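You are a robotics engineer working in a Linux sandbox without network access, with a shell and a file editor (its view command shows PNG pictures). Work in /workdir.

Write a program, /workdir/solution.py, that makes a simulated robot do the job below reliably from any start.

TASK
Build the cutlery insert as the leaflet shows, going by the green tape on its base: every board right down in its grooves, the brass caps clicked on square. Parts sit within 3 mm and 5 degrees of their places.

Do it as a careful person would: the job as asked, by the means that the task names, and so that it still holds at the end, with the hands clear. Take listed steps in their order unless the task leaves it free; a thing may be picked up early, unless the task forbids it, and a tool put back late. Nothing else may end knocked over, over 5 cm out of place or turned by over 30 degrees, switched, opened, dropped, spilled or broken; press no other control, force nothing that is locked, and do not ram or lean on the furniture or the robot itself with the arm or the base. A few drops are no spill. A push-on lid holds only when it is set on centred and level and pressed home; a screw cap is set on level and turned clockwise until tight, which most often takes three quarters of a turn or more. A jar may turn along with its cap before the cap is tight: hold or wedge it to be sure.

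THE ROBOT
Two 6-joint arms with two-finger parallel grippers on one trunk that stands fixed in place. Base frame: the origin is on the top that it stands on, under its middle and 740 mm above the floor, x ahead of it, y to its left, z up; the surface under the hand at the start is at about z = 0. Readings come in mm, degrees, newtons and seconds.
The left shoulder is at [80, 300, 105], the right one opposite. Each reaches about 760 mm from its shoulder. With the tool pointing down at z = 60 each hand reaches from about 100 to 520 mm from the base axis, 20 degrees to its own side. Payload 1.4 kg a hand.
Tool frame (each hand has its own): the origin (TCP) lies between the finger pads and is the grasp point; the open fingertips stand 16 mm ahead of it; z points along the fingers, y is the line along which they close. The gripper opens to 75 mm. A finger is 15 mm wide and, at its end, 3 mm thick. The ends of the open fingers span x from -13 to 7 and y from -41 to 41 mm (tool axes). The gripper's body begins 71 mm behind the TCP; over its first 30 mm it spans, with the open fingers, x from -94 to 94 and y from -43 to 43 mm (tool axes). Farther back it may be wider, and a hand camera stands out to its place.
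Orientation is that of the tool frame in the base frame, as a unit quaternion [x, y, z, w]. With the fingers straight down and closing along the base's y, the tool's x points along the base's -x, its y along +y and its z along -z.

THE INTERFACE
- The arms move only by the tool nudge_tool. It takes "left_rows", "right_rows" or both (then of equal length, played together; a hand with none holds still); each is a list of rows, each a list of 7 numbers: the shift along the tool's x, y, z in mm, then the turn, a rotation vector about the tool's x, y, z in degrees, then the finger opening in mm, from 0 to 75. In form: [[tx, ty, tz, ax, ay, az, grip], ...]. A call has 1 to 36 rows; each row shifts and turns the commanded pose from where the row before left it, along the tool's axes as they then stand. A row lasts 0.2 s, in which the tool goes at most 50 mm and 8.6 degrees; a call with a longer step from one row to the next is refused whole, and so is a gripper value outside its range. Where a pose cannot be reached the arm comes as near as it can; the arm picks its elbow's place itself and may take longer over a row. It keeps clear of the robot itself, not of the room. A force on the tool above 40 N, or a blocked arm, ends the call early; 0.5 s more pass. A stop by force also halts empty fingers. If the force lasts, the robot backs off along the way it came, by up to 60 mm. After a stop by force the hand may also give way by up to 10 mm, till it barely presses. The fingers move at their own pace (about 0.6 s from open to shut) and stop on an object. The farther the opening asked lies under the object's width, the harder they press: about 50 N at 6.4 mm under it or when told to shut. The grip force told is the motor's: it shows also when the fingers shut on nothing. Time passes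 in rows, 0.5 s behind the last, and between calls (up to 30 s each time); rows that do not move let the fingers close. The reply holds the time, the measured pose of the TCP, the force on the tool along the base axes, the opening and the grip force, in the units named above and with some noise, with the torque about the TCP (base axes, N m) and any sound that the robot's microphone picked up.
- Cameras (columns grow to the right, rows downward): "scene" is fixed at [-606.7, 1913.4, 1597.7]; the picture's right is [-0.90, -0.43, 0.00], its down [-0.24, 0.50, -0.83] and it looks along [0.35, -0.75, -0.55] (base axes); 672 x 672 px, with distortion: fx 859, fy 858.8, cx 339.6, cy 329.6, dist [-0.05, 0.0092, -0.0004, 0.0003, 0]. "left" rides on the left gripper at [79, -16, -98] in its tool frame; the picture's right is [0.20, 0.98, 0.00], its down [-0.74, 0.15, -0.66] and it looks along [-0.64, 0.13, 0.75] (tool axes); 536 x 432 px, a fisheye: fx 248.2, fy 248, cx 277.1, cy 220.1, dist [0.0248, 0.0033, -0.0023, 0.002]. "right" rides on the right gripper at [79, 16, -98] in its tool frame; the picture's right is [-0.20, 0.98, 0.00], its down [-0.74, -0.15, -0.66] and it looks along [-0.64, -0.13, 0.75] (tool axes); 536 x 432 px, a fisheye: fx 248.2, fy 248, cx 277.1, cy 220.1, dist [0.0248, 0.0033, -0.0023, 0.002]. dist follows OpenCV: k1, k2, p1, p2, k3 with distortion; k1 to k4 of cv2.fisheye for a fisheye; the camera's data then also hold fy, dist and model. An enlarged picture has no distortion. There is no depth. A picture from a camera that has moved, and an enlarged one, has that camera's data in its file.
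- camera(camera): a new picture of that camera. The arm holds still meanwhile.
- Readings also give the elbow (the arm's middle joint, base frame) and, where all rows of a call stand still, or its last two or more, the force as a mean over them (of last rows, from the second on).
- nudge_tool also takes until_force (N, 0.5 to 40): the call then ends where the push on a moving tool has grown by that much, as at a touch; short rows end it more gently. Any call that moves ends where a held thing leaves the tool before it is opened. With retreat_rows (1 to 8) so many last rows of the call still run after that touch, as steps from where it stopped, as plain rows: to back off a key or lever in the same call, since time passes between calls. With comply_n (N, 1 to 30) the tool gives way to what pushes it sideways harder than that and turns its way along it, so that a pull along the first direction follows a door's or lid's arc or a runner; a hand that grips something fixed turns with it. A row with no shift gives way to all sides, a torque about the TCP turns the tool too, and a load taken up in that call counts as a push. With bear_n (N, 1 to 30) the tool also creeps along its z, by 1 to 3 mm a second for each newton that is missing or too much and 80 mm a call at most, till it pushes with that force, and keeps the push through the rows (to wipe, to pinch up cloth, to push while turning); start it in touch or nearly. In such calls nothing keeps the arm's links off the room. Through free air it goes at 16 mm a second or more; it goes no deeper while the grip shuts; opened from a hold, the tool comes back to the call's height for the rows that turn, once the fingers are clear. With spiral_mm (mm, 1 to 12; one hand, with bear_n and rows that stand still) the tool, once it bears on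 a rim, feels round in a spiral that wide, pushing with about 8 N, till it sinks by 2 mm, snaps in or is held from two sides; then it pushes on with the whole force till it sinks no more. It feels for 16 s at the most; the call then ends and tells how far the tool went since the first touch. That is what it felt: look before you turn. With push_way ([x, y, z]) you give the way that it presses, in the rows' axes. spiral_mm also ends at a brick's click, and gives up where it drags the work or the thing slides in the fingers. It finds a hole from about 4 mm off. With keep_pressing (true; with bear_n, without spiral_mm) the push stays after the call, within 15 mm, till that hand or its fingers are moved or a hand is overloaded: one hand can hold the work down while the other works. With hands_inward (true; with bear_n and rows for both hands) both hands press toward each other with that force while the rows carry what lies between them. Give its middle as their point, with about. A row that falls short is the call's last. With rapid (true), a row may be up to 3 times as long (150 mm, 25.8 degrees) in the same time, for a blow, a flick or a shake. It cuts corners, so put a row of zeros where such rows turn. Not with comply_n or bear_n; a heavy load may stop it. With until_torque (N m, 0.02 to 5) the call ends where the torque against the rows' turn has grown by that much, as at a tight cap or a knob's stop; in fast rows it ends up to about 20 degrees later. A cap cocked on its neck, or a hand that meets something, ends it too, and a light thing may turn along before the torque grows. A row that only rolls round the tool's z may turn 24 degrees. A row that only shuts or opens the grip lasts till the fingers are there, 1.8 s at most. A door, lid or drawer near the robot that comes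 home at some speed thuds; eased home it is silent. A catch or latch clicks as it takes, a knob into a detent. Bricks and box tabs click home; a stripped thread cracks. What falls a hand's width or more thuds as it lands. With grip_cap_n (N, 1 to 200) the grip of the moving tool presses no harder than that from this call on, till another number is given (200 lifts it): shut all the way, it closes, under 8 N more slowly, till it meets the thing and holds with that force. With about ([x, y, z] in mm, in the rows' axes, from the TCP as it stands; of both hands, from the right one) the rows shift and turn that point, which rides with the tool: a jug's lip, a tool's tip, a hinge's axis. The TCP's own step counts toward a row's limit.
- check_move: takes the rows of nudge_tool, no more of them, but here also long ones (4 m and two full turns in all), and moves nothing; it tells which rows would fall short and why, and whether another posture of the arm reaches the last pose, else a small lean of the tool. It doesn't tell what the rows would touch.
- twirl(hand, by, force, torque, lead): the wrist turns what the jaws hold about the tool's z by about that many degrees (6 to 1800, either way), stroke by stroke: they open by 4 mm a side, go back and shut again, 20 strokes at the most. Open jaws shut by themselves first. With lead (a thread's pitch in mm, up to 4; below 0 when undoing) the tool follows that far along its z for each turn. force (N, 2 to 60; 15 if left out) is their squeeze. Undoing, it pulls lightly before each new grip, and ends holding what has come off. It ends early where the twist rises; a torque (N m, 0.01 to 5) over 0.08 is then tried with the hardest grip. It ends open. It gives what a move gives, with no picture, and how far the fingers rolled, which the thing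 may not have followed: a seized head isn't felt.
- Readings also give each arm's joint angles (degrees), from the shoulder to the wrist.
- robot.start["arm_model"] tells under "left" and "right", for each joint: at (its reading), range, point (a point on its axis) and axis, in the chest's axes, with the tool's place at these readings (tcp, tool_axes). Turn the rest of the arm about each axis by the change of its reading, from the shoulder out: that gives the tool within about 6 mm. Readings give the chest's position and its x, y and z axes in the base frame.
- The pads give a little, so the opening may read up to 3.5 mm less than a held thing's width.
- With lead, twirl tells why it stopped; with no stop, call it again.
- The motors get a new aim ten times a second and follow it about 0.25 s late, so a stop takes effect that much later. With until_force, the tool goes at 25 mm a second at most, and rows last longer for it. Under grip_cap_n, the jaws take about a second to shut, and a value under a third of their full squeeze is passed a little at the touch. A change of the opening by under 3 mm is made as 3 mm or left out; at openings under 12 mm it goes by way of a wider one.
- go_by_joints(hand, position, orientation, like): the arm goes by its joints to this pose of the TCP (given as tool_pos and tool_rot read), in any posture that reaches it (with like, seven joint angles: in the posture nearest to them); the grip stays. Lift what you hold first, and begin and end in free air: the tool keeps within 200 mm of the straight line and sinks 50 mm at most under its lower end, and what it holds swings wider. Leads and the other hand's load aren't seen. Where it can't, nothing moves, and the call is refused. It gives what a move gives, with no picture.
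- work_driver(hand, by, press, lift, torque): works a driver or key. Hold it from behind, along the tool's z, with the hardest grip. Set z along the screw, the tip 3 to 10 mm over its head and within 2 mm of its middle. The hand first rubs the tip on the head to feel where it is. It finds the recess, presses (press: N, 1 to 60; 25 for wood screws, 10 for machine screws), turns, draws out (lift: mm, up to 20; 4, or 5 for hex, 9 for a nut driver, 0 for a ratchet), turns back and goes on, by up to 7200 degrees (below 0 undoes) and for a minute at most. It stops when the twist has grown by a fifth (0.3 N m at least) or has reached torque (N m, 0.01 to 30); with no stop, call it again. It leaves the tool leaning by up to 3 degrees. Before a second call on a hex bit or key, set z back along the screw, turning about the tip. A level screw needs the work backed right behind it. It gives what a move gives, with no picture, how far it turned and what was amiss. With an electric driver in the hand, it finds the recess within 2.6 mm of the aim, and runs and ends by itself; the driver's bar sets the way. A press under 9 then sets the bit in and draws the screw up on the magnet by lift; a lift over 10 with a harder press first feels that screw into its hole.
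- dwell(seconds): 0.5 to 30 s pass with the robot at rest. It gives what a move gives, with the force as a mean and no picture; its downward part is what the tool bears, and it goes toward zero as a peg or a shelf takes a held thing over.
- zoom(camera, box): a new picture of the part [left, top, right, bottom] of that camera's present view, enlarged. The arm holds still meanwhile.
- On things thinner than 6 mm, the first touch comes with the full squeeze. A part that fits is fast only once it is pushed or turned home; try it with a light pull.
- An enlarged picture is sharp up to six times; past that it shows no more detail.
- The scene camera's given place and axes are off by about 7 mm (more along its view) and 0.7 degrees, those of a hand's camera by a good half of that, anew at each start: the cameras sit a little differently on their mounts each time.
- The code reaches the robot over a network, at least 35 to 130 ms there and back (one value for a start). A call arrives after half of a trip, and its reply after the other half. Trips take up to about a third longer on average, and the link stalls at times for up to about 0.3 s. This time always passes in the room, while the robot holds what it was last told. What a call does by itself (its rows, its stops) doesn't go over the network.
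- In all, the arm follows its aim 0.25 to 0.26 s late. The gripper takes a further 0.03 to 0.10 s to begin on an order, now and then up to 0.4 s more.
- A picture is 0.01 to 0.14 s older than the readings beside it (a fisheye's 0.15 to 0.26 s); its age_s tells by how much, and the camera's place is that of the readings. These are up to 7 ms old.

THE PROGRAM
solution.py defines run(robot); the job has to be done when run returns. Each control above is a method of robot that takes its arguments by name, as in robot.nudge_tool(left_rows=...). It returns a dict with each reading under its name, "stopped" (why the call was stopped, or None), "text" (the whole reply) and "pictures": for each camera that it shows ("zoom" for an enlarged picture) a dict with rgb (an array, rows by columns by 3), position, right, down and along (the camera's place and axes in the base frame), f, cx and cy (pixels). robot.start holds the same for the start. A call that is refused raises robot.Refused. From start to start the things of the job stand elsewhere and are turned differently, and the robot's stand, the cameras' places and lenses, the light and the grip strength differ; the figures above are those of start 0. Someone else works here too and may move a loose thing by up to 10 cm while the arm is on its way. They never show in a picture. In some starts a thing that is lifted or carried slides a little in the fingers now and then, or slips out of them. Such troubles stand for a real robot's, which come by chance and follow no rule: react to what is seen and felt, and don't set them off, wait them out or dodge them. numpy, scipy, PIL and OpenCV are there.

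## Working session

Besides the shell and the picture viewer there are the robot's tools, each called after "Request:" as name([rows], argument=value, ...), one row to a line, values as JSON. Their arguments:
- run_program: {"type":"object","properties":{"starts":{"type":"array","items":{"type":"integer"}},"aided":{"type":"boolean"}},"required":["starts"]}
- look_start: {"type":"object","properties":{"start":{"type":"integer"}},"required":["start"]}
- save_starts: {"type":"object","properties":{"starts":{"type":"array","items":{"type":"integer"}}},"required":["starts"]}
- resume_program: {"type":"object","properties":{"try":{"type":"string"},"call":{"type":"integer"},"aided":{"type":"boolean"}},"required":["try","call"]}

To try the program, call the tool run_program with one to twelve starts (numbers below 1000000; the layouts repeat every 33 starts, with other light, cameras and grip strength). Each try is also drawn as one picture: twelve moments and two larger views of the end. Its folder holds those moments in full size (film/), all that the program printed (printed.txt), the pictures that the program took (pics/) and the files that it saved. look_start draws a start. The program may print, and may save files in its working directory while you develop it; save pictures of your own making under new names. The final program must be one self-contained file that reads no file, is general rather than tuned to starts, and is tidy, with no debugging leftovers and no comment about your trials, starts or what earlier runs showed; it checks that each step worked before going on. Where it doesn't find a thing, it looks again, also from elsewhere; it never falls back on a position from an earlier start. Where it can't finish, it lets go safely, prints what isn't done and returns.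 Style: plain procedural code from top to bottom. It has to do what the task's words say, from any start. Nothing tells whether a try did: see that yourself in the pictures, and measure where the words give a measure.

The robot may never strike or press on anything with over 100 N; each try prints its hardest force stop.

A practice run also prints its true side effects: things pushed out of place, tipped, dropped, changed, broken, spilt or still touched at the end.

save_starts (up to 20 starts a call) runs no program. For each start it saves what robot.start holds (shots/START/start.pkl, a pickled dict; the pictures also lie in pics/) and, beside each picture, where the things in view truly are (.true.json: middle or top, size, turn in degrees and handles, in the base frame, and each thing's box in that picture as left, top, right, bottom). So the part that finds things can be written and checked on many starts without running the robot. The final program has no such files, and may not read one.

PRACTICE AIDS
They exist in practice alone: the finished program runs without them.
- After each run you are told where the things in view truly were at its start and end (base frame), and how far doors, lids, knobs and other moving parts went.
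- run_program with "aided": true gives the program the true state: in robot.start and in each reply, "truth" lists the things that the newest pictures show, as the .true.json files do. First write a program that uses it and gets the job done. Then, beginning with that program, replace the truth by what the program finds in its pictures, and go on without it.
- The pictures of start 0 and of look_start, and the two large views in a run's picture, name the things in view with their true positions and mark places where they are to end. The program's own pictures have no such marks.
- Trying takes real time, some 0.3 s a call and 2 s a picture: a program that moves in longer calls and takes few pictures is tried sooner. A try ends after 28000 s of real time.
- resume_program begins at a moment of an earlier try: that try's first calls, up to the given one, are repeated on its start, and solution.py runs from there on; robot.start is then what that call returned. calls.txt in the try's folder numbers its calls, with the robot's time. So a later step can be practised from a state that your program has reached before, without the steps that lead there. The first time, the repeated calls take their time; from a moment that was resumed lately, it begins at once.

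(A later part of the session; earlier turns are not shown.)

```bash
cd /workdir; cat src/55_find.py src/56_fallen.py src/58_look.py
```

```text
# ---------------------------------------------------------------- finding things

CELL = 2.0
GRID = np.stack(np.meshgrid(np.arange(-150, 850, CELL), np.arange(-1000, 1000, CELL)), axis=-1)
TAPE_PLACE = (-85, 141, FLOOR)
HUES = {OAK: (0.15, 0.48), WALNUT: (0.48, 1.0), BEECH: (-9, 0.5), BRASS: (-9, 0.3)}
FELT_PROBES = np.array([(x * (122 + out), y * (182 + out), FLOOR, -np.sign(out)) for out in (-20, -7, 7, 20)
                        for x, y in itertools.product(np.linspace(-1, 1, 9), repeat=2) if max(abs(x), abs(y)) == 1])


def tints(view):
    """Log brightness, redness and blueness of a picture. The grey gripper tells the camera's colour cast."""
    logs = np.log(cv2.GaussianBlur(view.rgb.astype(np.float32), (0, 0), 1) + 5)
    if view.hand not in W.tint:
        grey = logs[ndimage.binary_erosion(view.gripper, iterations=8)]
        W.tint[view.hand] = np.median(grey - grey[:, 1:2], axis=0)
    red, green, blue = np.moveaxis(logs - W.tint[view.hand], 2, 0)
    return green, red - green, blue - green


def materials(view):
    """Masks of a picture: the bench's mat, and wood or brass."""
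    light, red, blue = tints(view)
    mat = (np.abs(red + 0.15) < 0.09) & (np.abs(blue + 0.09) < 0.09) & (light > 3.4)
    warm = ((red > 0.02) & (red - blue > 0.15) | (red > -0.1) & (blue < -0.3)) & (light > 3.1) | (light > 5.45)
    return mat & ~warm, warm, light


def felt_match(view, poses):
    """How well the outline of the felt lies on the picture, for each of these poses of the base."""
    _, red, blue = tints(view)
    felt = (blue > 0.02) & (np.abs(red + 0.06) < 0.1)
    pixels = project(view, np.array([apply(T, FELT_PROBES[:, :3]) for T in poses]))
    cells = np.clip(pixels, 0, len(felt) - 1).astype(int)
    return (np.where(felt[cells[..., 1], cells[..., 0]], 1, -1) * FELT_PROBES[:, 3] * in_view(view, pixels)).mean(1)


def base_by_tape(view):
    """The best match and pose of a base whose tape is a green patch of this picture."""
    _, red, blue = tints(view)
    labels, _ = ndimage.label((red < -0.45) & (blue < -0.3) & view.free)
    sizes = np.bincount(labels.ravel())[1:]
    poses = []
    for patch in np.argsort(-sizes)[:4]:
        ray = rays(view, np.argwhere(labels == patch + 1).mean(0)[None, ::-1])[0]
        if sizes[patch] > 25 and ray[2] < -0.2:
            tape = view.pose[:3, 3] + ray * (FLOOR - view.pose[2, 3]) / ray[2]
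            poses += [upright(*tape, yaw) @ inv(shift(*TAPE_PLACE)) for yaw in range(0, 360, 3)]
    matches = felt_match(view, poses) if poses else [0]
    return max(matches), poses[np.argmax(matches)] if poses else None


def from_above(view, layer, z):
    """A layer of a picture laid out on the grid at height z, NaN where it is not seen."""
    lens = np.array([[view.f, 0, view.centre[0]], [0, view.f, view.centre[1]], [0, 0, 1]])
    H = lens @ (inv(view.pose) @ shift(*GRID[0, 0], z))[:3, [0, 1, 3]] * [CELL, CELL, 1]
    laid = cv2.warpPerspective(np.where(view.free, layer, np.nan).astype(np.float32), H, GRID.shape[1::-1],
                               flags=cv2.WARP_INVERSE_MAP | cv2.INTER_NEAREST, borderValue=np.nan)
    depth = H[2, 0] * np.arange(GRID.shape[1]) + H[2, 1] * np.arange(GRID.shape[0])[:, None] + H[2, 2]
    laid[(depth < 40) | (depth > 650)] = np.nan
    return laid


def sight(camera, points):
    """From 0 to 1 for each point: how well a camera at this pose sees it in its wide window, clear of the fingers."""
    local = apply(inv(camera), points)
    x, y = (local[:, :2] / np.maximum(local[:, 2:], 1)).T
    return ((np.abs(x) < 0.95) & (y > -1.15) & (y < -0.1)) * np.minimum(1, (300 / norm(local, axis=1)) ** 2)


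def find_base(views):
    """Finds the base by its tape, and calibrates with all the pictures that show it."""
    match, T = max((base_by_tape(view) for view in views), key=lambda each: each[0])
    if match < 0.4:
        return False
    W.state[:3] = *T[:2, 3], heading(T)
    outline = apply(T, FELT_PROBES[:, :3])
    for view in sorted(views, key=lambda view: -sight(view.pose, outline).mean()):
        if sight(view.pose, outline).mean() > 0.1 and see_base(refresh([view])) is not None:
            W.base_known = True
    return W.base_known


def carve(views):
    """Maps of the bench: where it lies bare, and where the nearest pictures agree on wood or brass, high and low."""
    bare, tall = np.full((2, *GRID.shape[:2]), np.nan, np.float32)
    low = np.zeros(bare.shape)
    layers = []
    for view in views:
        mat, warm, light = materials(view)
        warm = ndimage.maximum_filter(warm, 5)
        veil = np.zeros(warm.shape)
        for _, T in W.leaflet:
            cv2.fillConvexPoly(veil, outline_in(view, apply(T, CUBE * (70, 235, 175) + (50, 0, 154))), np.nan)
        veil[ndimage.maximum_filter(mat, 5) | warm & (light < 4.6)] = 0
        distance = np.hypot(norm(GRID - view.pose[:2, 3], axis=2), view.pose[2, 3]).astype(np.float32)
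        layers.append((ndimage.minimum_filter(mat, 7), warm + veil, distance + from_above(view, veil, 15)))
    limit = 1.25 * np.fmin.reduce([distance for _, _, distance in layers]) + 20
    for view, (mat, warm, distance) in zip(views, layers):
        near = distance < limit
        np.fmax(bare, from_above(view, mat, 0), out=bare, where=near)
        np.fmin(tall, np.fmin(from_above(view, warm, 44), from_above(view, warm, 30)), out=tall, where=near)
        low += near * np.nan_to_num(from_above(view, warm, 9) - 0.6)
    taken = ~ndimage.minimum_filter(bare > 0, 7)
    return SimpleNamespace(bare=bare > 0, tall=ndimage.binary_dilation(tall > 0) & taken, low=(0.6 + 0.4 * (low > 0)) * taken)


def footprint(kind, T, margin):
    """The grid cells under a thing, or within the margin of it."""
    cells = np.zeros(GRID.shape[:2], np.uint8)
    hull = cv2.convexHull(((apply(T, corners(kind))[:, :2] - GRID[0, 0]) / CELL).round().astype(np.int32))
    cv2.fillConvexPoly(cells, hull, 1)
    return cv2.polylines(cells, [hull], True, 1, max(int(2 * margin / CELL), 1)) > 0


def under(points, layer):
    """The cells of a map that lie under these points."""
    columns, rows = np.clip((points[:, :2] - GRID[0, 0]) / CELL, 0, np.subtract(GRID.shape[1::-1], 1)).astype(int).T
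    return layer[rows, columns]


def blocks(layer, length, width, yaws):
    """For each grid cell: how well a free-standing block of this outline explains the layer, and at which yaw."""
    reach = int((np.hypot(length, width) / 2 + 22) / CELL)
    y, x = np.mgrid[-reach:reach + 1, -reach:reach + 1] * CELL
    best, angle = np.zeros((2, *layer.shape), np.float32)
    left, top, wide, high = cv2.boundingRect(np.uint8(layer > 0))
    part = np.s_[max(top - 8, 0):top + high + 8, max(left - 8, 0):left + wide + 8]
    for yaw in yaws:
        along, across = np.abs(np.tensordot(turn(z=-yaw)[:2, :2], [x, y], 1)) - np.reshape([length, width], (2, 1, 1)) / 2
        inside = (along < -2) & (across < 0)
        beside = (along < 0) & (across > 9) & (across < 17)
        beyond = (along > 9) & (along < 19) & (across < 0)
        kernel = inside / inside.sum() - 0.5 * beside / beside.sum() - 0.5 * beyond / beyond.sum()
        score = cv2.filter2D(np.float32(layer[part]), -1, np.float32(kernel), borderType=cv2.BORDER_CONSTANT)
        angle[part][score > best[part]] = yaw
        best[part] = np.maximum(best[part], score)
    return cv2.GaussianBlur(best, (0, 0), 1), angle


def best_block(score, angle, z):
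    cell = np.unravel_index(score.argmax(), score.shape)
    return upright(*GRID[cell], z, angle[cell])


def best_views(views, kind, T):
    points = part_balls(kind, T)[:, :3]
    return sorted(views, key=lambda view: -sight(view.pose, points).mean())[:3]


def find_bench(views):
    """Finds the bench's top, the leaflet that stands on it and the room that is left."""
    W.leaflet = []
    W.bare = carve(views).bare
    labels, _ = ndimage.label(ndimage.binary_opening(W.bare, iterations=4))
    top = np.argwhere((labels > 0) & (np.bincount(labels.ravel()) > 6000)[labels])[:, ::-1]
    W.bench = cv2.fillConvexPoly(np.zeros(W.bare.shape, np.uint8), cv2.convexHull(top.astype(np.int32)), 1) > 0
    W.bare &= W.bench
    covered = W.bench & ~W.bare & ~footprint("base", base_pose(), 25)
    score, angle = blocks(covered, LEAFLET_WIDTH, LEAFLET_DEPTH, range(0, 180, 4))
    lean, fits = turn(y=LEAFLET_LEAN), []
    for _ in range(4):
        T = best_block(score, angle, 0) @ turn(z=90)
        score[norm(GRID - T[:2, 3], axis=2) < 100] = 0
        T = T @ turn(z=180 * (T[:2, 0] @ T[:2, 3] < 0)) @ shift(-LEAFLET_DEPTH / 2)
        fits.append(fit(best_views(views, "leaflet", T @ lean), [("leaflet", T @ lean)], [("base", base_pose())], T,
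                        doubt_of((15, 10, 1, 0.5, 2, 4)), 1.5))
    found = max(fits, key=lambda found: found.share * found.count)
    LOG("leaflet", found, found.pose[:3, 3], heading(found.pose), [round(f.share, 2) for f in fits])
    W.leaflet = [("leaflet", found.pose @ lean)]
    half = LEAFLET_WIDTH / 2 + 4
    W.fixtures = [solid(found.pose @ lean, (-7, -half, 0, 60, half, 315)),
                  solid(found.pose, (60, -half, 0, LEAFLET_DEPTH + 10, half, 100)),
                  solid(shift(GRID[W.bench][:, 0].max()), (0, -2000, 0, 500, 2000, 1500))]
    return found.share > 0.3


def looks_like(views, kind, T):
    """Whether a part there has the right hue: little of brass's warmth is red, and most of walnut's."""
    points = apply(T, np.outer(np.linspace(-0.35, 0.35, 15), (SIZE[kind][0], 0, 0)) - (0, 0, 3))
    samples = []
    for view in views:
        pixels = project(view, points)
        columns, rows = pixels[in_view(view, pixels)].astype(int).T
        samples += np.array(tints(view))[1:, rows, columns].T.tolist()
    red, blue = np.median(samples, axis=0) if samples else (0, 0)
    low, high = HUES[MATERIAL[kind]]
    LOG("hue", red / max(red - blue, 0.05))
    return low < red / max(red - blue, 0.05) < high


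def has_twin(part, T):
    """Whether another part of this kind is known to be at T."""
    return any(other.kind == part.kind and other is not part and norm((pose_of(other) - T)[:3, 3]) < 15 for other in W.parts)


def forget(part):
    W.parts = [other for other in W.parts if other is not part]


def confirm(part, views):
    """Fits a part that the maps suggest, in each way that it might be turned. From 0 to 1: how sure it is there."""
    T = pose_of(part)
    views = best_views(views, part.kind, T)
    spread = (6, 6, 1, 0.5, 0.5, 8) if part.kind == "cap" else (5 + 3 * (part.kind == "slat"), 5, 2, 0.5, 0.5, 2)
    trials = [[see_part(part, [view], spread, T @ turn(z=yaw)) for view in views] for yaw in UNLIKE[part.kind]]
    fits = max(trials, key=lambda fits: sum(found.quality for found in fits))
    found = max(fits, key=lambda found: found.quality * min(found.count, 80))
    again = [see_part(part, [view], (2, 2, 1, 0.5, 0.5, 1), found.pose).quality for view in views]
    LOG("confirm", part.kind, T[:2, 3], heading(T), found.pose[:3, 3], heading(found.pose), "hue 0", "q", found.quality, np.array(again))
    part.pose = inv(base_pose()) @ upright(*found.pose[:3, 3], heading(found.pose))
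    return np.mean(sorted(again)[-2:]) * (not has_twin(part, found.pose) and looks_like(views, part.kind, found.pose))


def missing(kind):
    return sum(len(slots) for each, slots in STEPS if each == kind) - sum(part.kind == kind for part in W.parts)


def find_parts(views):
    """Adds the missing parts that these pictures show."""
    maps = carve(views)
    room = ndimage.minimum_filter(W.bench, 21) & ~footprint(*W.leaflet[0], 10) & ~footprint("base", base_pose(), 20)
    for kind, T in scenery(W.parts):
        room &= ~footprint(kind, T, 10)
    for kind in (kind for kind in SIZE if missing(kind) > 0):
        length, width, height = SIZE[kind]
        if kind == "cap":
            score, angle = blocks(maps.low * room, length + 8, width + 8, (0, 30, 60))
        else:
            score, angle = blocks(maps.tall & room, length, width, np.arange(0, 180, 600 / length))
        wanted, rated = missing(kind), []
        for _ in range(wanted + 10):
            if sum(rating > 0.6 for rating, _ in rated) == wanted or score.max() < 0.3:
                break
            T = best_block(score, angle, height + 2 * (kind != "cap"))
            LOG("candidate", kind, score.max())
            score[footprint(kind, T, 20)] = 0
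            part = new_part(kind, T)
            if (rating := confirm(part, views)) > 0.4:
                W.parts.append(part)
                rated.append((rating, part))
        for rank, (_, part) in enumerate(sorted(rated, key=lambda each: -each[0])):
            if rank < wanted:
                room &= ~footprint(kind, pose_of(part), 10)
            else:
                forget(part)


# ---------------------------------------------------------------- finding a part that lies anyhow

def clues(view):
    """A picture as evidence of a missing part: 1 for wood or brass that nothing known explains, -1 for neither."""
    warm = materials(view)[1]
    pixels = np.argwhere(np.ones(warm[::4, ::4].shape))[:, ::-1] * 4 + 1.5
    depth, colour, _ = cast(view, pixels, [("base", base_pose())] + W.leaflet + scenery(W.parts))
    ways = rays(view, pixels)
    cleats = footprint("base", base_pose(), 28) & ~footprint("base", base_pose(), 0)
    bench = under(view.pose[:3, 3] - ways * view.pose[2, 3] / np.minimum(ways[:, 2:], -1e-3), W.bench & ~cleats)
    known = np.where(np.isfinite(depth), colour[:, 0] > colour[:, 1] - 0.01, ~bench)
    known = np.kron(ndimage.maximum_filter(known.reshape(warm[::4, ::4].shape), 3), np.ones((4, 4), bool))
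    return cv2.GaussianBlur(np.float32(np.where(warm, 1, -1) * (view.free & ~known)), (0, 0), 1.2)


def silhouette_match(views, evidence, kind, middles, turns):
    """For each pose: the evidence that the part would cover in the pictures, per area of its largest face."""
    size = np.array(SIZE[kind], float)
    score = np.zeros(len(middles))
    for axis in range(3):
        counts = np.where(np.arange(3) == axis, 1, np.clip(size ** 0.6, 2, 14).astype(int))
        grid = np.array(list(itertools.product(*[(np.arange(n) + 0.5) / n - 0.5 for n in counts]))) * size
        points, normals = middles[:, None] + grid @ turns.transpose(0, 2, 1), turns[:, :, axis]
        for view, layer in zip(views, evidence):
            sight_line = view.pose[:3, 3] - middles
            distance = norm(sight_line, axis=1)
            facing = (sight_line * normals).sum(1) / distance
            pixels = project(view, points + (normals * np.sign(facing)[:, None] * size[axis] / 2)[:, None])
            seen = cv2.remap(layer, np.float32(pixels), None, cv2.INTER_LINEAR).mean(1)
            score += seen * np.abs(facing) * size.min() / size[axis] * np.minimum(1, (300 / distance) ** 2)
    return score - 0.1 * np.maximum(np.abs(turns[:, 2]) @ size / 2 - middles[:, 2] - 2, 0)


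def likely_poses(views, kind):
    """The poses at which a part's silhouette best covers what is unexplained in these pictures."""
    evidence = [clues(view) for view in views]
    seeds = np.zeros((0, 3))
    for z in (5, 25, 45, 62):
        votes = sum(np.nan_to_num(from_above(view, np.minimum(layer, 3 * layer), z)) for view, layer in zip(views, evidence))
        seeds = np.vstack([seeds, np.insert(GRID[votes > 1.2], 2, z, axis=1)])
    if not len(seeds):
        return []
    count, size = 9000, np.array(SIZE[kind])
    tilts = W.chance.normal(0, (40, 1500 / max(size[0], 60)), (count, 2)) * W.chance.integers(0, 2, (count, 2))
    tilts[:, 0] += 90 * W.chance.integers(0, 2, count)
    turns = Rotation.from_euler("xyz", np.c_[tilts, W.chance.uniform(0, 180, count)], degrees=True).as_matrix()
    middles = W.chance.choice(seeds, count)
    middles[:, 2] = np.maximum(middles[:, 2], np.abs(turns[:, 2]) @ size / 2)
    best = np.argsort(-silhouette_match(views, evidence, kind, middles, turns))[:40]
    for scale in 0.87 ** np.arange(24):
        steps = W.chance.normal(0, scale, (len(best) * 30, 6)) * (W.chance.random((len(best) * 30, 6)) < 0.5)
        steps[::30] = 0
        turns, middles = turns[best].repeat(30, 0), middles[best].repeat(30, 0)
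        middles += np.einsum("nij,nj->ni", turns, steps[:, :3] * (4 + size / 10))
        turns = turns @ Rotation.from_rotvec(steps[:, 3:] * (0.4, 12 / size[0], 12 / size[0])).as_matrix()
        score = silhouette_match(views, evidence, kind, middles, turns)
        best = score.reshape(-1, 30).argmax(1) + 30 * np.arange(len(best))
    poses = []
    for k in best[np.argsort(-score[best])]:
        T = shift(*middles[k]) @ turn(*Rotation.from_matrix(turns[k]).as_rotvec(degrees=True)) @ shift(z=size[2] / 2)
        if score[k] > 0.25 and all(norm(middles[k] - other[0]) + 40 * (1 - abs(turns[k, :, 1] @ other[1][:3, 1])) > 6 for other in poses):
            LOG("silhouette", kind, score[k], middles[k], turns[k, 2])
            poses.append((middles[k], T))
    return [T for _, T in poses[:5]]


def flips(kind):
    """The ways in which a part can fill the same outline."""
    return [overturned(kind, turn(x=x) @ turn(z=z)) for x in (0, 180) for z in (0, 180)[:1 + ("wall" in kind)]]


def find_fallen(views, kind):
    """Adds a missing part of this kind, however it lies, if these pictures show it."""
    part, fits = new_part(kind, np.eye(4)), []
    for T in likely_poses(views, kind):
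        spread = (4, 3, 3, 6, *[min(600 / SIZE[kind][0], 8)] * 2)
        fits += [see_part(part, best_views(views, kind, T), spread, T @ flip) for flip in flips(kind)]
    found = max(fits, key=lambda found: found.quality * found.count ** 0.2, default=None)
    if found and found.quality > 0.3 and looks_like(views, kind, found.pose):
        part.pose = at_rest(kind, inv(base_pose()) @ found.pose)
        W.parts.append(part)
        return part


def at_rest(kind, T):
    """A measured pose, in the base's frame, laid flat on the bench or the felt where it nearly is so."""
    middle, axis = apply(T, (0, 0, -SIZE[kind][2] / 2)), np.argmax(np.abs(T[2, :3]))
    floor = FLOOR * (np.abs(middle[:2]) < (POST_X, POST_Y)).all()
    heights = np.sort(apply(T, corners(kind))[:, 2])[:4] - floor
    if np.abs(heights).max() > 6 or (axis == 2 and kind != "cap"):
        return T
    level = turn(*np.degrees(np.cross(T[:3, axis], (0, 0, np.sign(T[2, axis])))))
    return shift(*middle[:2], floor + SIZE[kind][axis] / 2) @ level @ shift(*-middle) @ T


def telltale(part, views, T):
    """From -1 to 1: how well those edges show that tell a part's top from its foot."""
    score, total = 0, 3
    for view in views:
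        edges = visible_edges(view, [(part.kind, T)], surroundings(part))
        x, y, z = np.abs(apply(inv(T @ shift(z=-SIZE[part.kind][2] / 2)), edges.points)).T
        near = np.maximum(x, y) < 9 if part.kind == "cap" else (x > SIZE[part.kind][0] / 2 - 7) & (z > SIZE[part.kind][2] / 2 - 7)
        if near.any():
            score += (edges.weights * near) @ (2 * edge_evidence(view, edges, edges.pixels[None], 1.5)[0] - 1)
            total += edges.weights @ near
    return score / total


def inspect(part):
    """Looks at both halves of a fallen part from several places, to tell which way round it lies."""
    kind, T = part.kind, pose_of(part)
    scores = np.zeros(len(flips(kind)))
    for hand in visit(viewpoints(part_balls(kind, T)[:, :3], 3)):
        views = [shoot(hand, window_on(hand, apply(T, np.where(corners(kind) * (side, 0, 0) > 0, 0, corners(kind))), 14))
                 for side in (1, -1)]
        DUMP(views, "inspect%d.pkl" % W.reading["t"])
        fits = [see_part(part, views, (2, 2, 2, 2, 1, 1), T @ flip) for flip in flips(kind)]
        scores += [found.quality * (1 + 0.5 * telltale(part, views, found.pose)) for found in fits]
        LOG("inspect", scores, [round(f.quality, 2) for f in fits], [round(telltale(part, views, f.pose), 2) for f in fits])
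    part.pose = part.pose @ flips(kind)[scores.argmax()]


# ---------------------------------------------------------------- looking around

SWEEP = [np.array([swing, 0, 75, 84, 90, roll]) for roll, swings in ((90, range(-90, 80, 32)), (-90, range(54, -110, -32)))
         for swing in swings]
VIEWPOINTS = [np.array([swing, *posture, tilt, roll]) for swing in range(-120, 100, 12) for roll in (-90, -45, 0, 45, 90)
              for posture in ((-25, 105, 84), (0, 75, 84), (0, 95, 84), (15, 75, 84), (25, 55, 80), (30, 60, 62))
              for tilt in (75, 90, 105)]


def visit(places):
    """Takes the hands to these joint angles in turn, and names the hand at each one that could be reached."""
    for hand, q in places:
        use(hand)
        try:
            path = route(hand, tool_at(hand, q))
        except Trouble:
            continue
        move(hand, [command(hand, q) for q in path], 75)
        yield hand


def viewpoints(points, count, hands=SIDE):
    """Several free places, which differ well, for a look at these points."""
    balls = gripper_balls(75)
    options = []
    for hand in hands:
        solids = obstacles(hand, arms=False)
        for q in VIEWPOINTS:
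            T = tool_at(hand, q)
            seen = sight(T @ W.camera[hand], points)
            if seen.mean() > 0.02 and gap(placed(balls, T), solids) > 40 and gap(arm_balls(hand, q)[2:], solids) > 10:
                options.append((hand, q, seen))
    wanted, fresh, chosen = np.ones(len(points)), W.chance.uniform(0.8, 1, len(options)), []
    for _ in range(count if options else 0):
        hand, q, seen = options[np.argmax(fresh * [wanted @ seen for _, _, seen in options])]
        wanted *= 1 - 0.5 * seen
        fresh *= [min(1, norm((q - other) / (40, 25, 25, 25, 40, 120))) if h == hand else 1 for h, other, _ in options]
        chosen.append((hand, q))
    return sorted(chosen, key=lambda each: (each[0], each[1][0]))


def survey(places):
    return [shoot(hand, WIDE) for hand in visit(places)]


def patch(middle, radius):
    """Points on the bench around a place."""
    points = GRID[::15, ::15][W.bench[::15, ::15] & (norm(GRID[::15, ::15] - middle[:2], axis=2) < radius)]
    return np.c_[points, np.full(len(points), 20)]


def refresh(views):
    for view in views:
        view.pose = true_camera(view.hand, view.joints, view.given)
    return views


def explore():
    """Finds the base, the bench and the parts, and calibrates both hands."""
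    for hand in SIDE:
        travel(hand, rest_pose(hand))
        anchor(hand, rest_pose(hand))
    views = survey(itertools.product(SIDE, SWEEP))
    if not find_base(views):
        views = survey(itertools.product(SIDE, np.add(SWEEP, (16, -12, 15, 0, 0, 0))))
        if not find_base(views):
            raise Trouble("the base is not to be seen")
    find_bench(refresh(views))
    for hand in SIDE:
        for _ in range(2):
            for view in survey(viewpoints(apply(base_pose(), FELT_PROBES[:, :3]), 3, [hand])):
                see_base(refresh([view]))
                views.append(view)
        calibrate_fingers(hand)
    use("left")
    overview(base_pose())
    find_bench(refresh(views))
    DUMP(views)
    find_parts(views)


def search(kinds):
    """Looks for missing parts: first where one was last seen, then wherever the bench is not known to be bare."""
    everywhere = patch((0, 0), 2000)
    places = [(everywhere[~under(everywhere, W.bare)], 8), (everywhere, 14), (everywhere, 20)]
    if W.lost_at is not None:
        places = [(patch(W.lost_at, 170), 5), (patch(W.lost_at, 350), 8)] + places[1:]
    for points, count in places:
        if any(missing(kind) for kind in kinds):
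            LOG("search", kinds, W.lost_at, count)
            views = survey(viewpoints(points, count))
            DUMP(views, "search%d.pkl" % W.reading["t"])
            if W.lost_at is None:
                find_parts(views)
            for kind in kinds:
                while missing(kind) and (part := find_fallen(views, kind)):
                    inspect(part)
                    LOG("fallen", kind, apply(pose_of(part), (0, 0, -SIZE[kind][2] / 2)), pose_of(part)[2, :3], heading(pose_of(part)))
    W.lost_at = None
```

```bash
cd /workdir; cat src/60_handle.py
```

```text
# ---------------------------------------------------------------- seeing parts from close by

def surroundings(part):
    return [("base", base_pose())] + W.leaflet + scenery(other for other in W.parts if other is not part)


def fit_part(part, views, T, doubt):
    """Fits a part that is near T; a board first across and then along itself."""
    others = surroundings(part)
    found = fit(views, [(part.kind, T)], others, T, doubt, 2.5)
    along = found.share
    if part.kind != "cap":
        T, along = slide(views, part.kind, found.pose, others, 2 + 3 * np.sqrt(doubt[0, 0]))
        found = fit(views, [(part.kind, T)], others, T, doubt, 0.5)
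    found.along, found.quality = along, found.share * (0.3 + 0.7 * along) * min(1, found.count / 15)
    return found


def see_part(part, views, spread, T):
    """Fits a part that rests near T. The spread is that of its shifts and turns, in its own frame."""
    found = fit_part(part, views, T, doubt_of(spread) + carried_doubt(ARM_NOISE, views[0].pose, T))
    LOG("part", part.kind, found, found.along, untwist(inv(T) @ found.pose), views=views, scene=[(part.kind, found.pose)], others=surroundings(part))
    return found


def part_window(hand, part):
    """The window on that stretch of a part which lies between the fingers and the camera."""
    T = pose_of(part)
    low, high = BOUNDS[part.kind].reshape(2, 3)
    ends = np.clip(apply(inv(T) @ tool(hand), [(-25, 0, 20), (105, 0, 0)])[:, 0], low[0], high[0])
    return window_on(hand, apply(T, list(itertools.product(ends, (low[1], high[1]), (0, low[2])))), 14)


def locate(hand, part, spread, variants):
    """Finds a part near its known pose, or one of these variants of it. Gives how far it was off, or None."""
    T = pose_of(part)
    views = [shoot(hand, WIDE), shoot(hand, part_window(hand, part))]
    DUMP(views, "lookat%d.pkl" % W.reading["t"])
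    fits = [see_part(part, views, spread, T @ variant) for variant in variants]
    found = fits[np.argmax([found.quality + 0.1 * (found is fits[0]) for found in fits])]
    if found.quality < 0.28 or has_twin(part, found.pose):
        return None
    pose = min((found.pose @ turn(z=yaw) for yaw in ALIKE[part.kind]), key=lambda pose: norm(untwist(inv(T) @ pose)[3:]))
    part.pose = inv(frame_of(part)) @ pose
    return untwist(inv(T) @ pose)


def slips(hand, views, T):
    """The likeliest poses of the held part, if it has slid or turned between the pads from its pose T."""
    part, pads = W.held[hand], tool(hand) @ shift(z=8)
    trials = np.array(list(itertools.product(np.arange(-12, 12.1, 1.2), np.arange(-6, 16, 1.5), np.arange(-21, 21.1, 1.5))))
    x, z, angle = (trials * (1, 1, np.pi / 180)).T[:, :, None]
    score = -0.02 * norm(trials, axis=1)
    for view in views:
        edges = visible_edges(view, [(part.kind, T)], surroundings(part))
        if len(edges.points) > 3:
            every = len(edges.points) // 90 + 1
            edges = SimpleNamespace(**{name: values[::every] for name, values in vars(edges).items()})
            local = apply(inv(pads), edges.points)
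            moved = np.stack([local[:, 0] * np.cos(angle) + local[:, 2] * np.sin(angle) + x, local[:, 1] + 0 * x,
                              local[:, 2] * np.cos(angle) - local[:, 0] * np.sin(angle) + z], axis=-1)
            across = np.abs(edges.steps @ T[:3, 0]) < 0.1
            blur = np.clip(0.5 * view.f / norm((view.pose - T)[:3, 3]), 1.2, 3)
            score += edge_evidence(view, edges, project(view, apply(pads, moved)), blur) @ (edges.weights * (1 + across) * every)
    poses = []
    for _ in range(3):
        x, z, angle = best = trials[score.argmax()]
        poses.append(pads @ shift(x, 0, z) @ turn(y=angle) @ inv(pads) @ T)
        score[norm((trials - best) / (3, 5, 6), axis=1) < 1] = -np.inf
    return poses


def see_held(hand, views):
    """Measures how the part sits in the fingers."""
    check_grip(hand)
    part = W.held[hand]
    T = pose_of(part)
    doubt = carried_doubt((1.5, 0.6, 2.5, 0.5, 2, 0.4), tool(hand), T)
    fits = [fit_part(part, views, T, doubt)]
    for origin in (T, tool(hand) @ part.as_taken):
        if max(found.quality for found in fits) < 0.62:
            fits += [fit_part(part, views, start, doubt) for start in slips(hand, views, origin)]
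    fits[0].quality += 0.12
    found = max(fits, key=lambda found: found.quality)
    LOG("held", part.kind, found, found.along, untwist(inv(T) @ found.pose), [round(f.quality, 2) for f in fits], views=views, scene=[(part.kind, found.pose)], others=surroundings(part))
    if found.quality > 0.4:
        part.pose = inv(tool(hand)) @ found.pose


def look_over(hand, part):
    """Pictures of a part over the base, from this hand and from the scene camera; notes where the base appears."""
    views = [shoot(hand, part_window(hand, part)), shoot(hand, WIDE)]
    base = see_base(views)
    W.seen = W.seen if base is None else base
    views += overview(W.seen)
    DUMP(views, "look%d.pkl" % W.reading["t"])
    return views


# ---------------------------------------------------------------- picking up and putting down

PLAY = 20       # by which the fingers open beyond a part's width
OPEN_GRIPPER = {width: gripper_balls(width + PLAY) for size in SIZE.values() for width in size[1:]}
STIFFNESS = np.array([80, 80, 80, 9, 9, 9])     # of the joints, in N m per radian
GROOVE_DEPTH, PEG_HEIGHT = 50, 8


def lose(part, why):
    """Strikes a part from those that are known, so that it is searched for."""
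    W.lost_at = pose_of(part)[:3, 3]
    forget(part)
    W.held = {hand: None if held is part else held for hand, held in W.held.items()}
    return why


def width_of(kind, grip):
    """The width of a part between the fingers of this grip, which is the tool's pose in the part's frame."""
    return SIZE[kind][np.argmax(np.abs(grip[:3, 1]))]


def way_out(grip):
    """The axis of a part along which this grip comes and goes."""
    axis = np.argmax(np.abs(grip[:3, 2]) + (0, 0, 0.1))
    return -np.sign(grip[axis, 2]) * np.eye(3)[axis]


def grips_width(hand, kind, grip):
    return abs(W.reading[hand + "_opening"] - width_of(kind, grip) + 0.7) < 3.2


def check_grip(hand):
    part = W.held[hand]
    if not grips_width(hand, part.kind, inv(part.pose)):
        raise Trouble(lose(part, "a %s is not in the fingers" % part.kind))


def pressing(hand, T, force):
    """The commanded pose at which the hand, held up at T, pushes straight down with this force."""
    q = joints_for(hand, T)
    levers = np.array([tool_at(hand, q + step)[2, 3] - tool_at(hand, q)[2, 3] for step in np.eye(6)]) / np.radians(1000)
    return command(hand, q - np.degrees(force * levers / STIFFNESS))


def rise(hand, by, opening=None):
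    move(hand, straight(hand, shift(z=by) @ tool(hand), 10), opening)


def take_hold(hand, part, grip, lean=0):
    """Shuts the fingers on a part that rests somewhere or that the other hand holds."""
    kind, out, reach = part.kind, way_out(grip), leaning(part.kind, grip, lean)
    opening, offered = width_of(kind, grip) + PLAY, W.held[other_hand(hand)] is part
    standing = pose_of(part)[2, 2] > 0.97 and not offered
    travel(hand, pose_of(part) @ shift(*70 * out) @ reach, opening, exact=True)
    if standing:
        change = locate(hand, part, (7, 7, 2, 1, 1, 8 if kind == "cap" else 3), VARIANTS[kind])
    else:
        change = locate(hand, part, (4, 4, 4, 3, 2, 2), [np.eye(4)])
    if change is None and not offered:
        raise Trouble(lose(part, "a %s is not where it was" % kind))
    if standing and (norm(change[:3]) > 25 or norm(change[3:]) > 12):
        raise Trouble("a %s stands otherwise than was planned for" % kind)
    part.tries += 1
    for _ in range(2):
        settle(hand, pose_of(part) @ shift(*32 * out) @ reach)
        change = locate(hand, part, (2, 2, 1.5, 0.5, 0.5, 1), [np.eye(4)])
        if change is None and not offered:
            raise Trouble("a %s is no longer to be seen below the fingers" % kind)
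        if change is None or norm(change[:3]) < 4:
            break
    thin = np.abs(out) @ SIZE[kind] < 20
    T = pose_of(part) @ shift(*-3.5 * out * (thin and out[2] == 0)) @ reach
    move(hand, straight(hand, T, 5))
    status(hand, "down", T)
    away = untwist(inv(pose_of(part)) @ tool(hand) @ inv(reach))
    if away[:3] @ out > (4 if thin else 9):
        raise Trouble("the fingers did not get down beside a %s" % kind)
    move(hand, [], 0)
    status(hand, "shut", T)
    if not grips_width(hand, kind, grip):
        move(hand, [], opening)
        raise Trouble("the fingers did not shut on a %s" % kind)
    closing = grip[:3, 1]
    away[:3] -= closing * (away[:3] @ closing)
    away[3:] = closing * (away[3:] @ closing)
    part.pose = part.as_taken = inv(twist(away) @ grip)
    part.parked = False
    W.held = {hand: part, other_hand(hand): None}


def pick(hand, part, grip, lean):
    use(hand)
    take_hold(hand, part, grip, lean)
    rise(hand, max(SIZE[part.kind][2], 30) + 25)
    see_held(hand, [shoot(hand, part_window(hand, part))])


def feet(part, place):
    """How far the lower corners of a part are from where they belong, along the axes of that place of the base."""
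    points = corners(part.kind)[::2]
    return apply(inv(W.seen @ place) @ pose_of(part), points) - points


def holding_at(hand, place, height=0.0):
    """The pose of the hand that has its part at this height over a place of the base."""
    return W.seen @ place @ shift(z=height) @ inv(W.held[hand].pose)


def measure(hand, place):
    """Looks how far the lower corners of the held part are from where they belong."""
    see_held(hand, look_over(hand, W.held[hand]))
    LOG("feet", feet(W.held[hand], place)[[0, 3]].ravel(), "pose", untwist(inv(W.seen @ place) @ pose_of(W.held[hand])), "true", TRUE(W.held[hand]))
    return feet(W.held[hand], place)


def line_up(hand, place, height, tolerance):
    """Brings the held part to this height over its place, as the cameras see both."""
    for count in range(5):
        off = np.abs(measure(hand, place) - (0, 0, height)).max(0)
        if max(off[:2]) < tolerance + 0.3 * count and off[2] < 3:
            break
        if leeway(hand, holding_at(hand, place)) < -2:
            raise Trouble("a %s has turned too far in the fingers" % W.held[hand].kind)
        settle(hand, holding_at(hand, place, height))


def feel_in(hand, place, entry, sway):
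    """Lowers the held part to the mouth of its grooves, sways it there and lowers it on."""
    kind = W.held[hand].kind
    yaw = np.degrees(2 * sway / max(SIZE[kind][0], 150))
    steps = [(0, 0, 3, 0), (0, 0, 0, 0), (0, 0, -3, 0)]
    steps += [(x * sway, y * sway, -5, a * yaw) for x, y, a in
              ((0, 1, 0), (0, -1, 0), (1, 0, 1), (-1, 0, -1), (-0.7, 0.7, 0.7), (0.7, -0.7, -0.7), (0, 0, 0))]
    steps += [(0, 0, -depth, 0) for depth in range(7, 17 if SIZE[kind][0] < 100 else 14, 3)]
    move(hand, through(hand, [holding_at(hand, place @ upright(*step), entry) for step in steps]))
    status(hand, "felt", holding_at(hand, place, entry + steps[-1][2]))


def push_home(hand, place):
    """Takes a board down its grooves, level, with more force if it sticks. Tells whether it is right down."""
    heights = feet(W.held[hand], place)[:, 2]
    for height, force in ((22, 0), (0, 4), (0, 10), (0, 18))[W.held[hand].kind == "slat":]:
        level, T = holding_at(hand, place, heights.mean()), holding_at(hand, place, height)
        move(hand, through(hand, [level] + line(level, T, 5)) + [pressing(hand, T, force)] * (force > 0))
        status(hand, "home", T)
        heights = measure(hand, place)[:, 2]
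        if heights.max() < 2.5 or heights.max() > height + 14:
            break
    move(hand, [aim_for(hand, tool(hand))])
    return heights.max() < 6


def click(hand, place):
    """Presses a cap ever harder until it is heard to snap on."""
    T = holding_at(hand, place)
    for force in range(8, 48, 4):
        move(hand, [pressing(hand, T, force - 2), pressing(hand, T, force)])
        status(hand, "press %d" % force, T)
        if "snap" in W.heard or norm(W.reading[hand + "_contact_force"]) > 32 or norm((tool(hand) - T)[:3, 3]) > 12:
            break
    move(hand, [pressing(hand, T, force / 2), aim_for(hand, T)])
    return "snap" in W.heard


def let_go(hand, place):
    """Opens the fingers on a part that stands at this place of the base, and rises clear of it."""
    part = W.held[hand]
    move(hand, [], SIZE[part.kind][1] + PLAY)
    part.pose, W.held[hand] = place, None
    rise(hand, 60)


def insert(hand, place):
    """Puts the held part into the grooves or onto the peg at this place of the base, and checks that it sits."""
    part, W.seen, W.heard = W.held[hand], base_pose(), ""
    entry = PEG_HEIGHT if part.kind == "cap" else GROOVE_DEPTH
    travel(hand, holding_at(hand, place, max(entry, 30) + 22), exact=True)
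    drift = np.zeros(2)
    for sway in (2, 2.5, 3.5, 4.5):
        line_up(hand, place, entry + 7, 1)
        feel_in(hand, place @ shift(*-drift), entry, sway)
        off = measure(hand, place)
        if off[:, 2].max() < entry - (3 if part.kind == "cap" else 5.5):
            if (click if part.kind == "cap" else push_home)(hand, place):
                break
        else:
            drift = np.clip(drift + 0.8 * off[:, :2].mean(0), -2.5, 2.5)
        LOG("RETRY", drift)
        rise(hand, entry + 12 - feet(part, place)[:, 2].min())
    else:
        raise Trouble("a %s does not go into its place" % part.kind)
    let_go(hand, place)
    found = see_part(part, look_over(hand, part), (1, 1, 2, 0.5, 1, 0.5), W.seen @ place)
    off = np.abs(apply(inv(W.seen @ place) @ found.pose, corners(part.kind)) - corners(part.kind)).max(0)
    LOG("check", off, found.quality, "true", TRUE(part))
    if found.quality > 0.45 and off[2] > 5 and part.kind != "cap":
        part.pose = inv(W.seen) @ found.pose
        raise Trouble("a %s is not right down" % part.kind)


def stand(hand, place):
    """Leaves the held part standing at this place, on the felt or the bench."""
    W.seen = base_pose()
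    travel(hand, holding_at(hand, place, 70), exact=True)
    line_up(hand, place, 16, 3)
    T = holding_at(hand, place, -1)
    move(hand, straight(hand, T, 4))
    for force in (1.5, 3):
        move(hand, [pressing(hand, shift(z=-1) @ T, force)])
    status(hand, "stand", T)
    move(hand, [aim_for(hand, shift(z=-1) @ tool(hand))])
    let_go(hand, place)


def leave_at(hand, place):
    """Leaves the held part at a resting place; a slat, which cannot stand alone, rests in spare grooves."""
    part = W.held[hand]
    (insert if part.kind == "slat" else stand)(hand, place)
    part.parked = True
```

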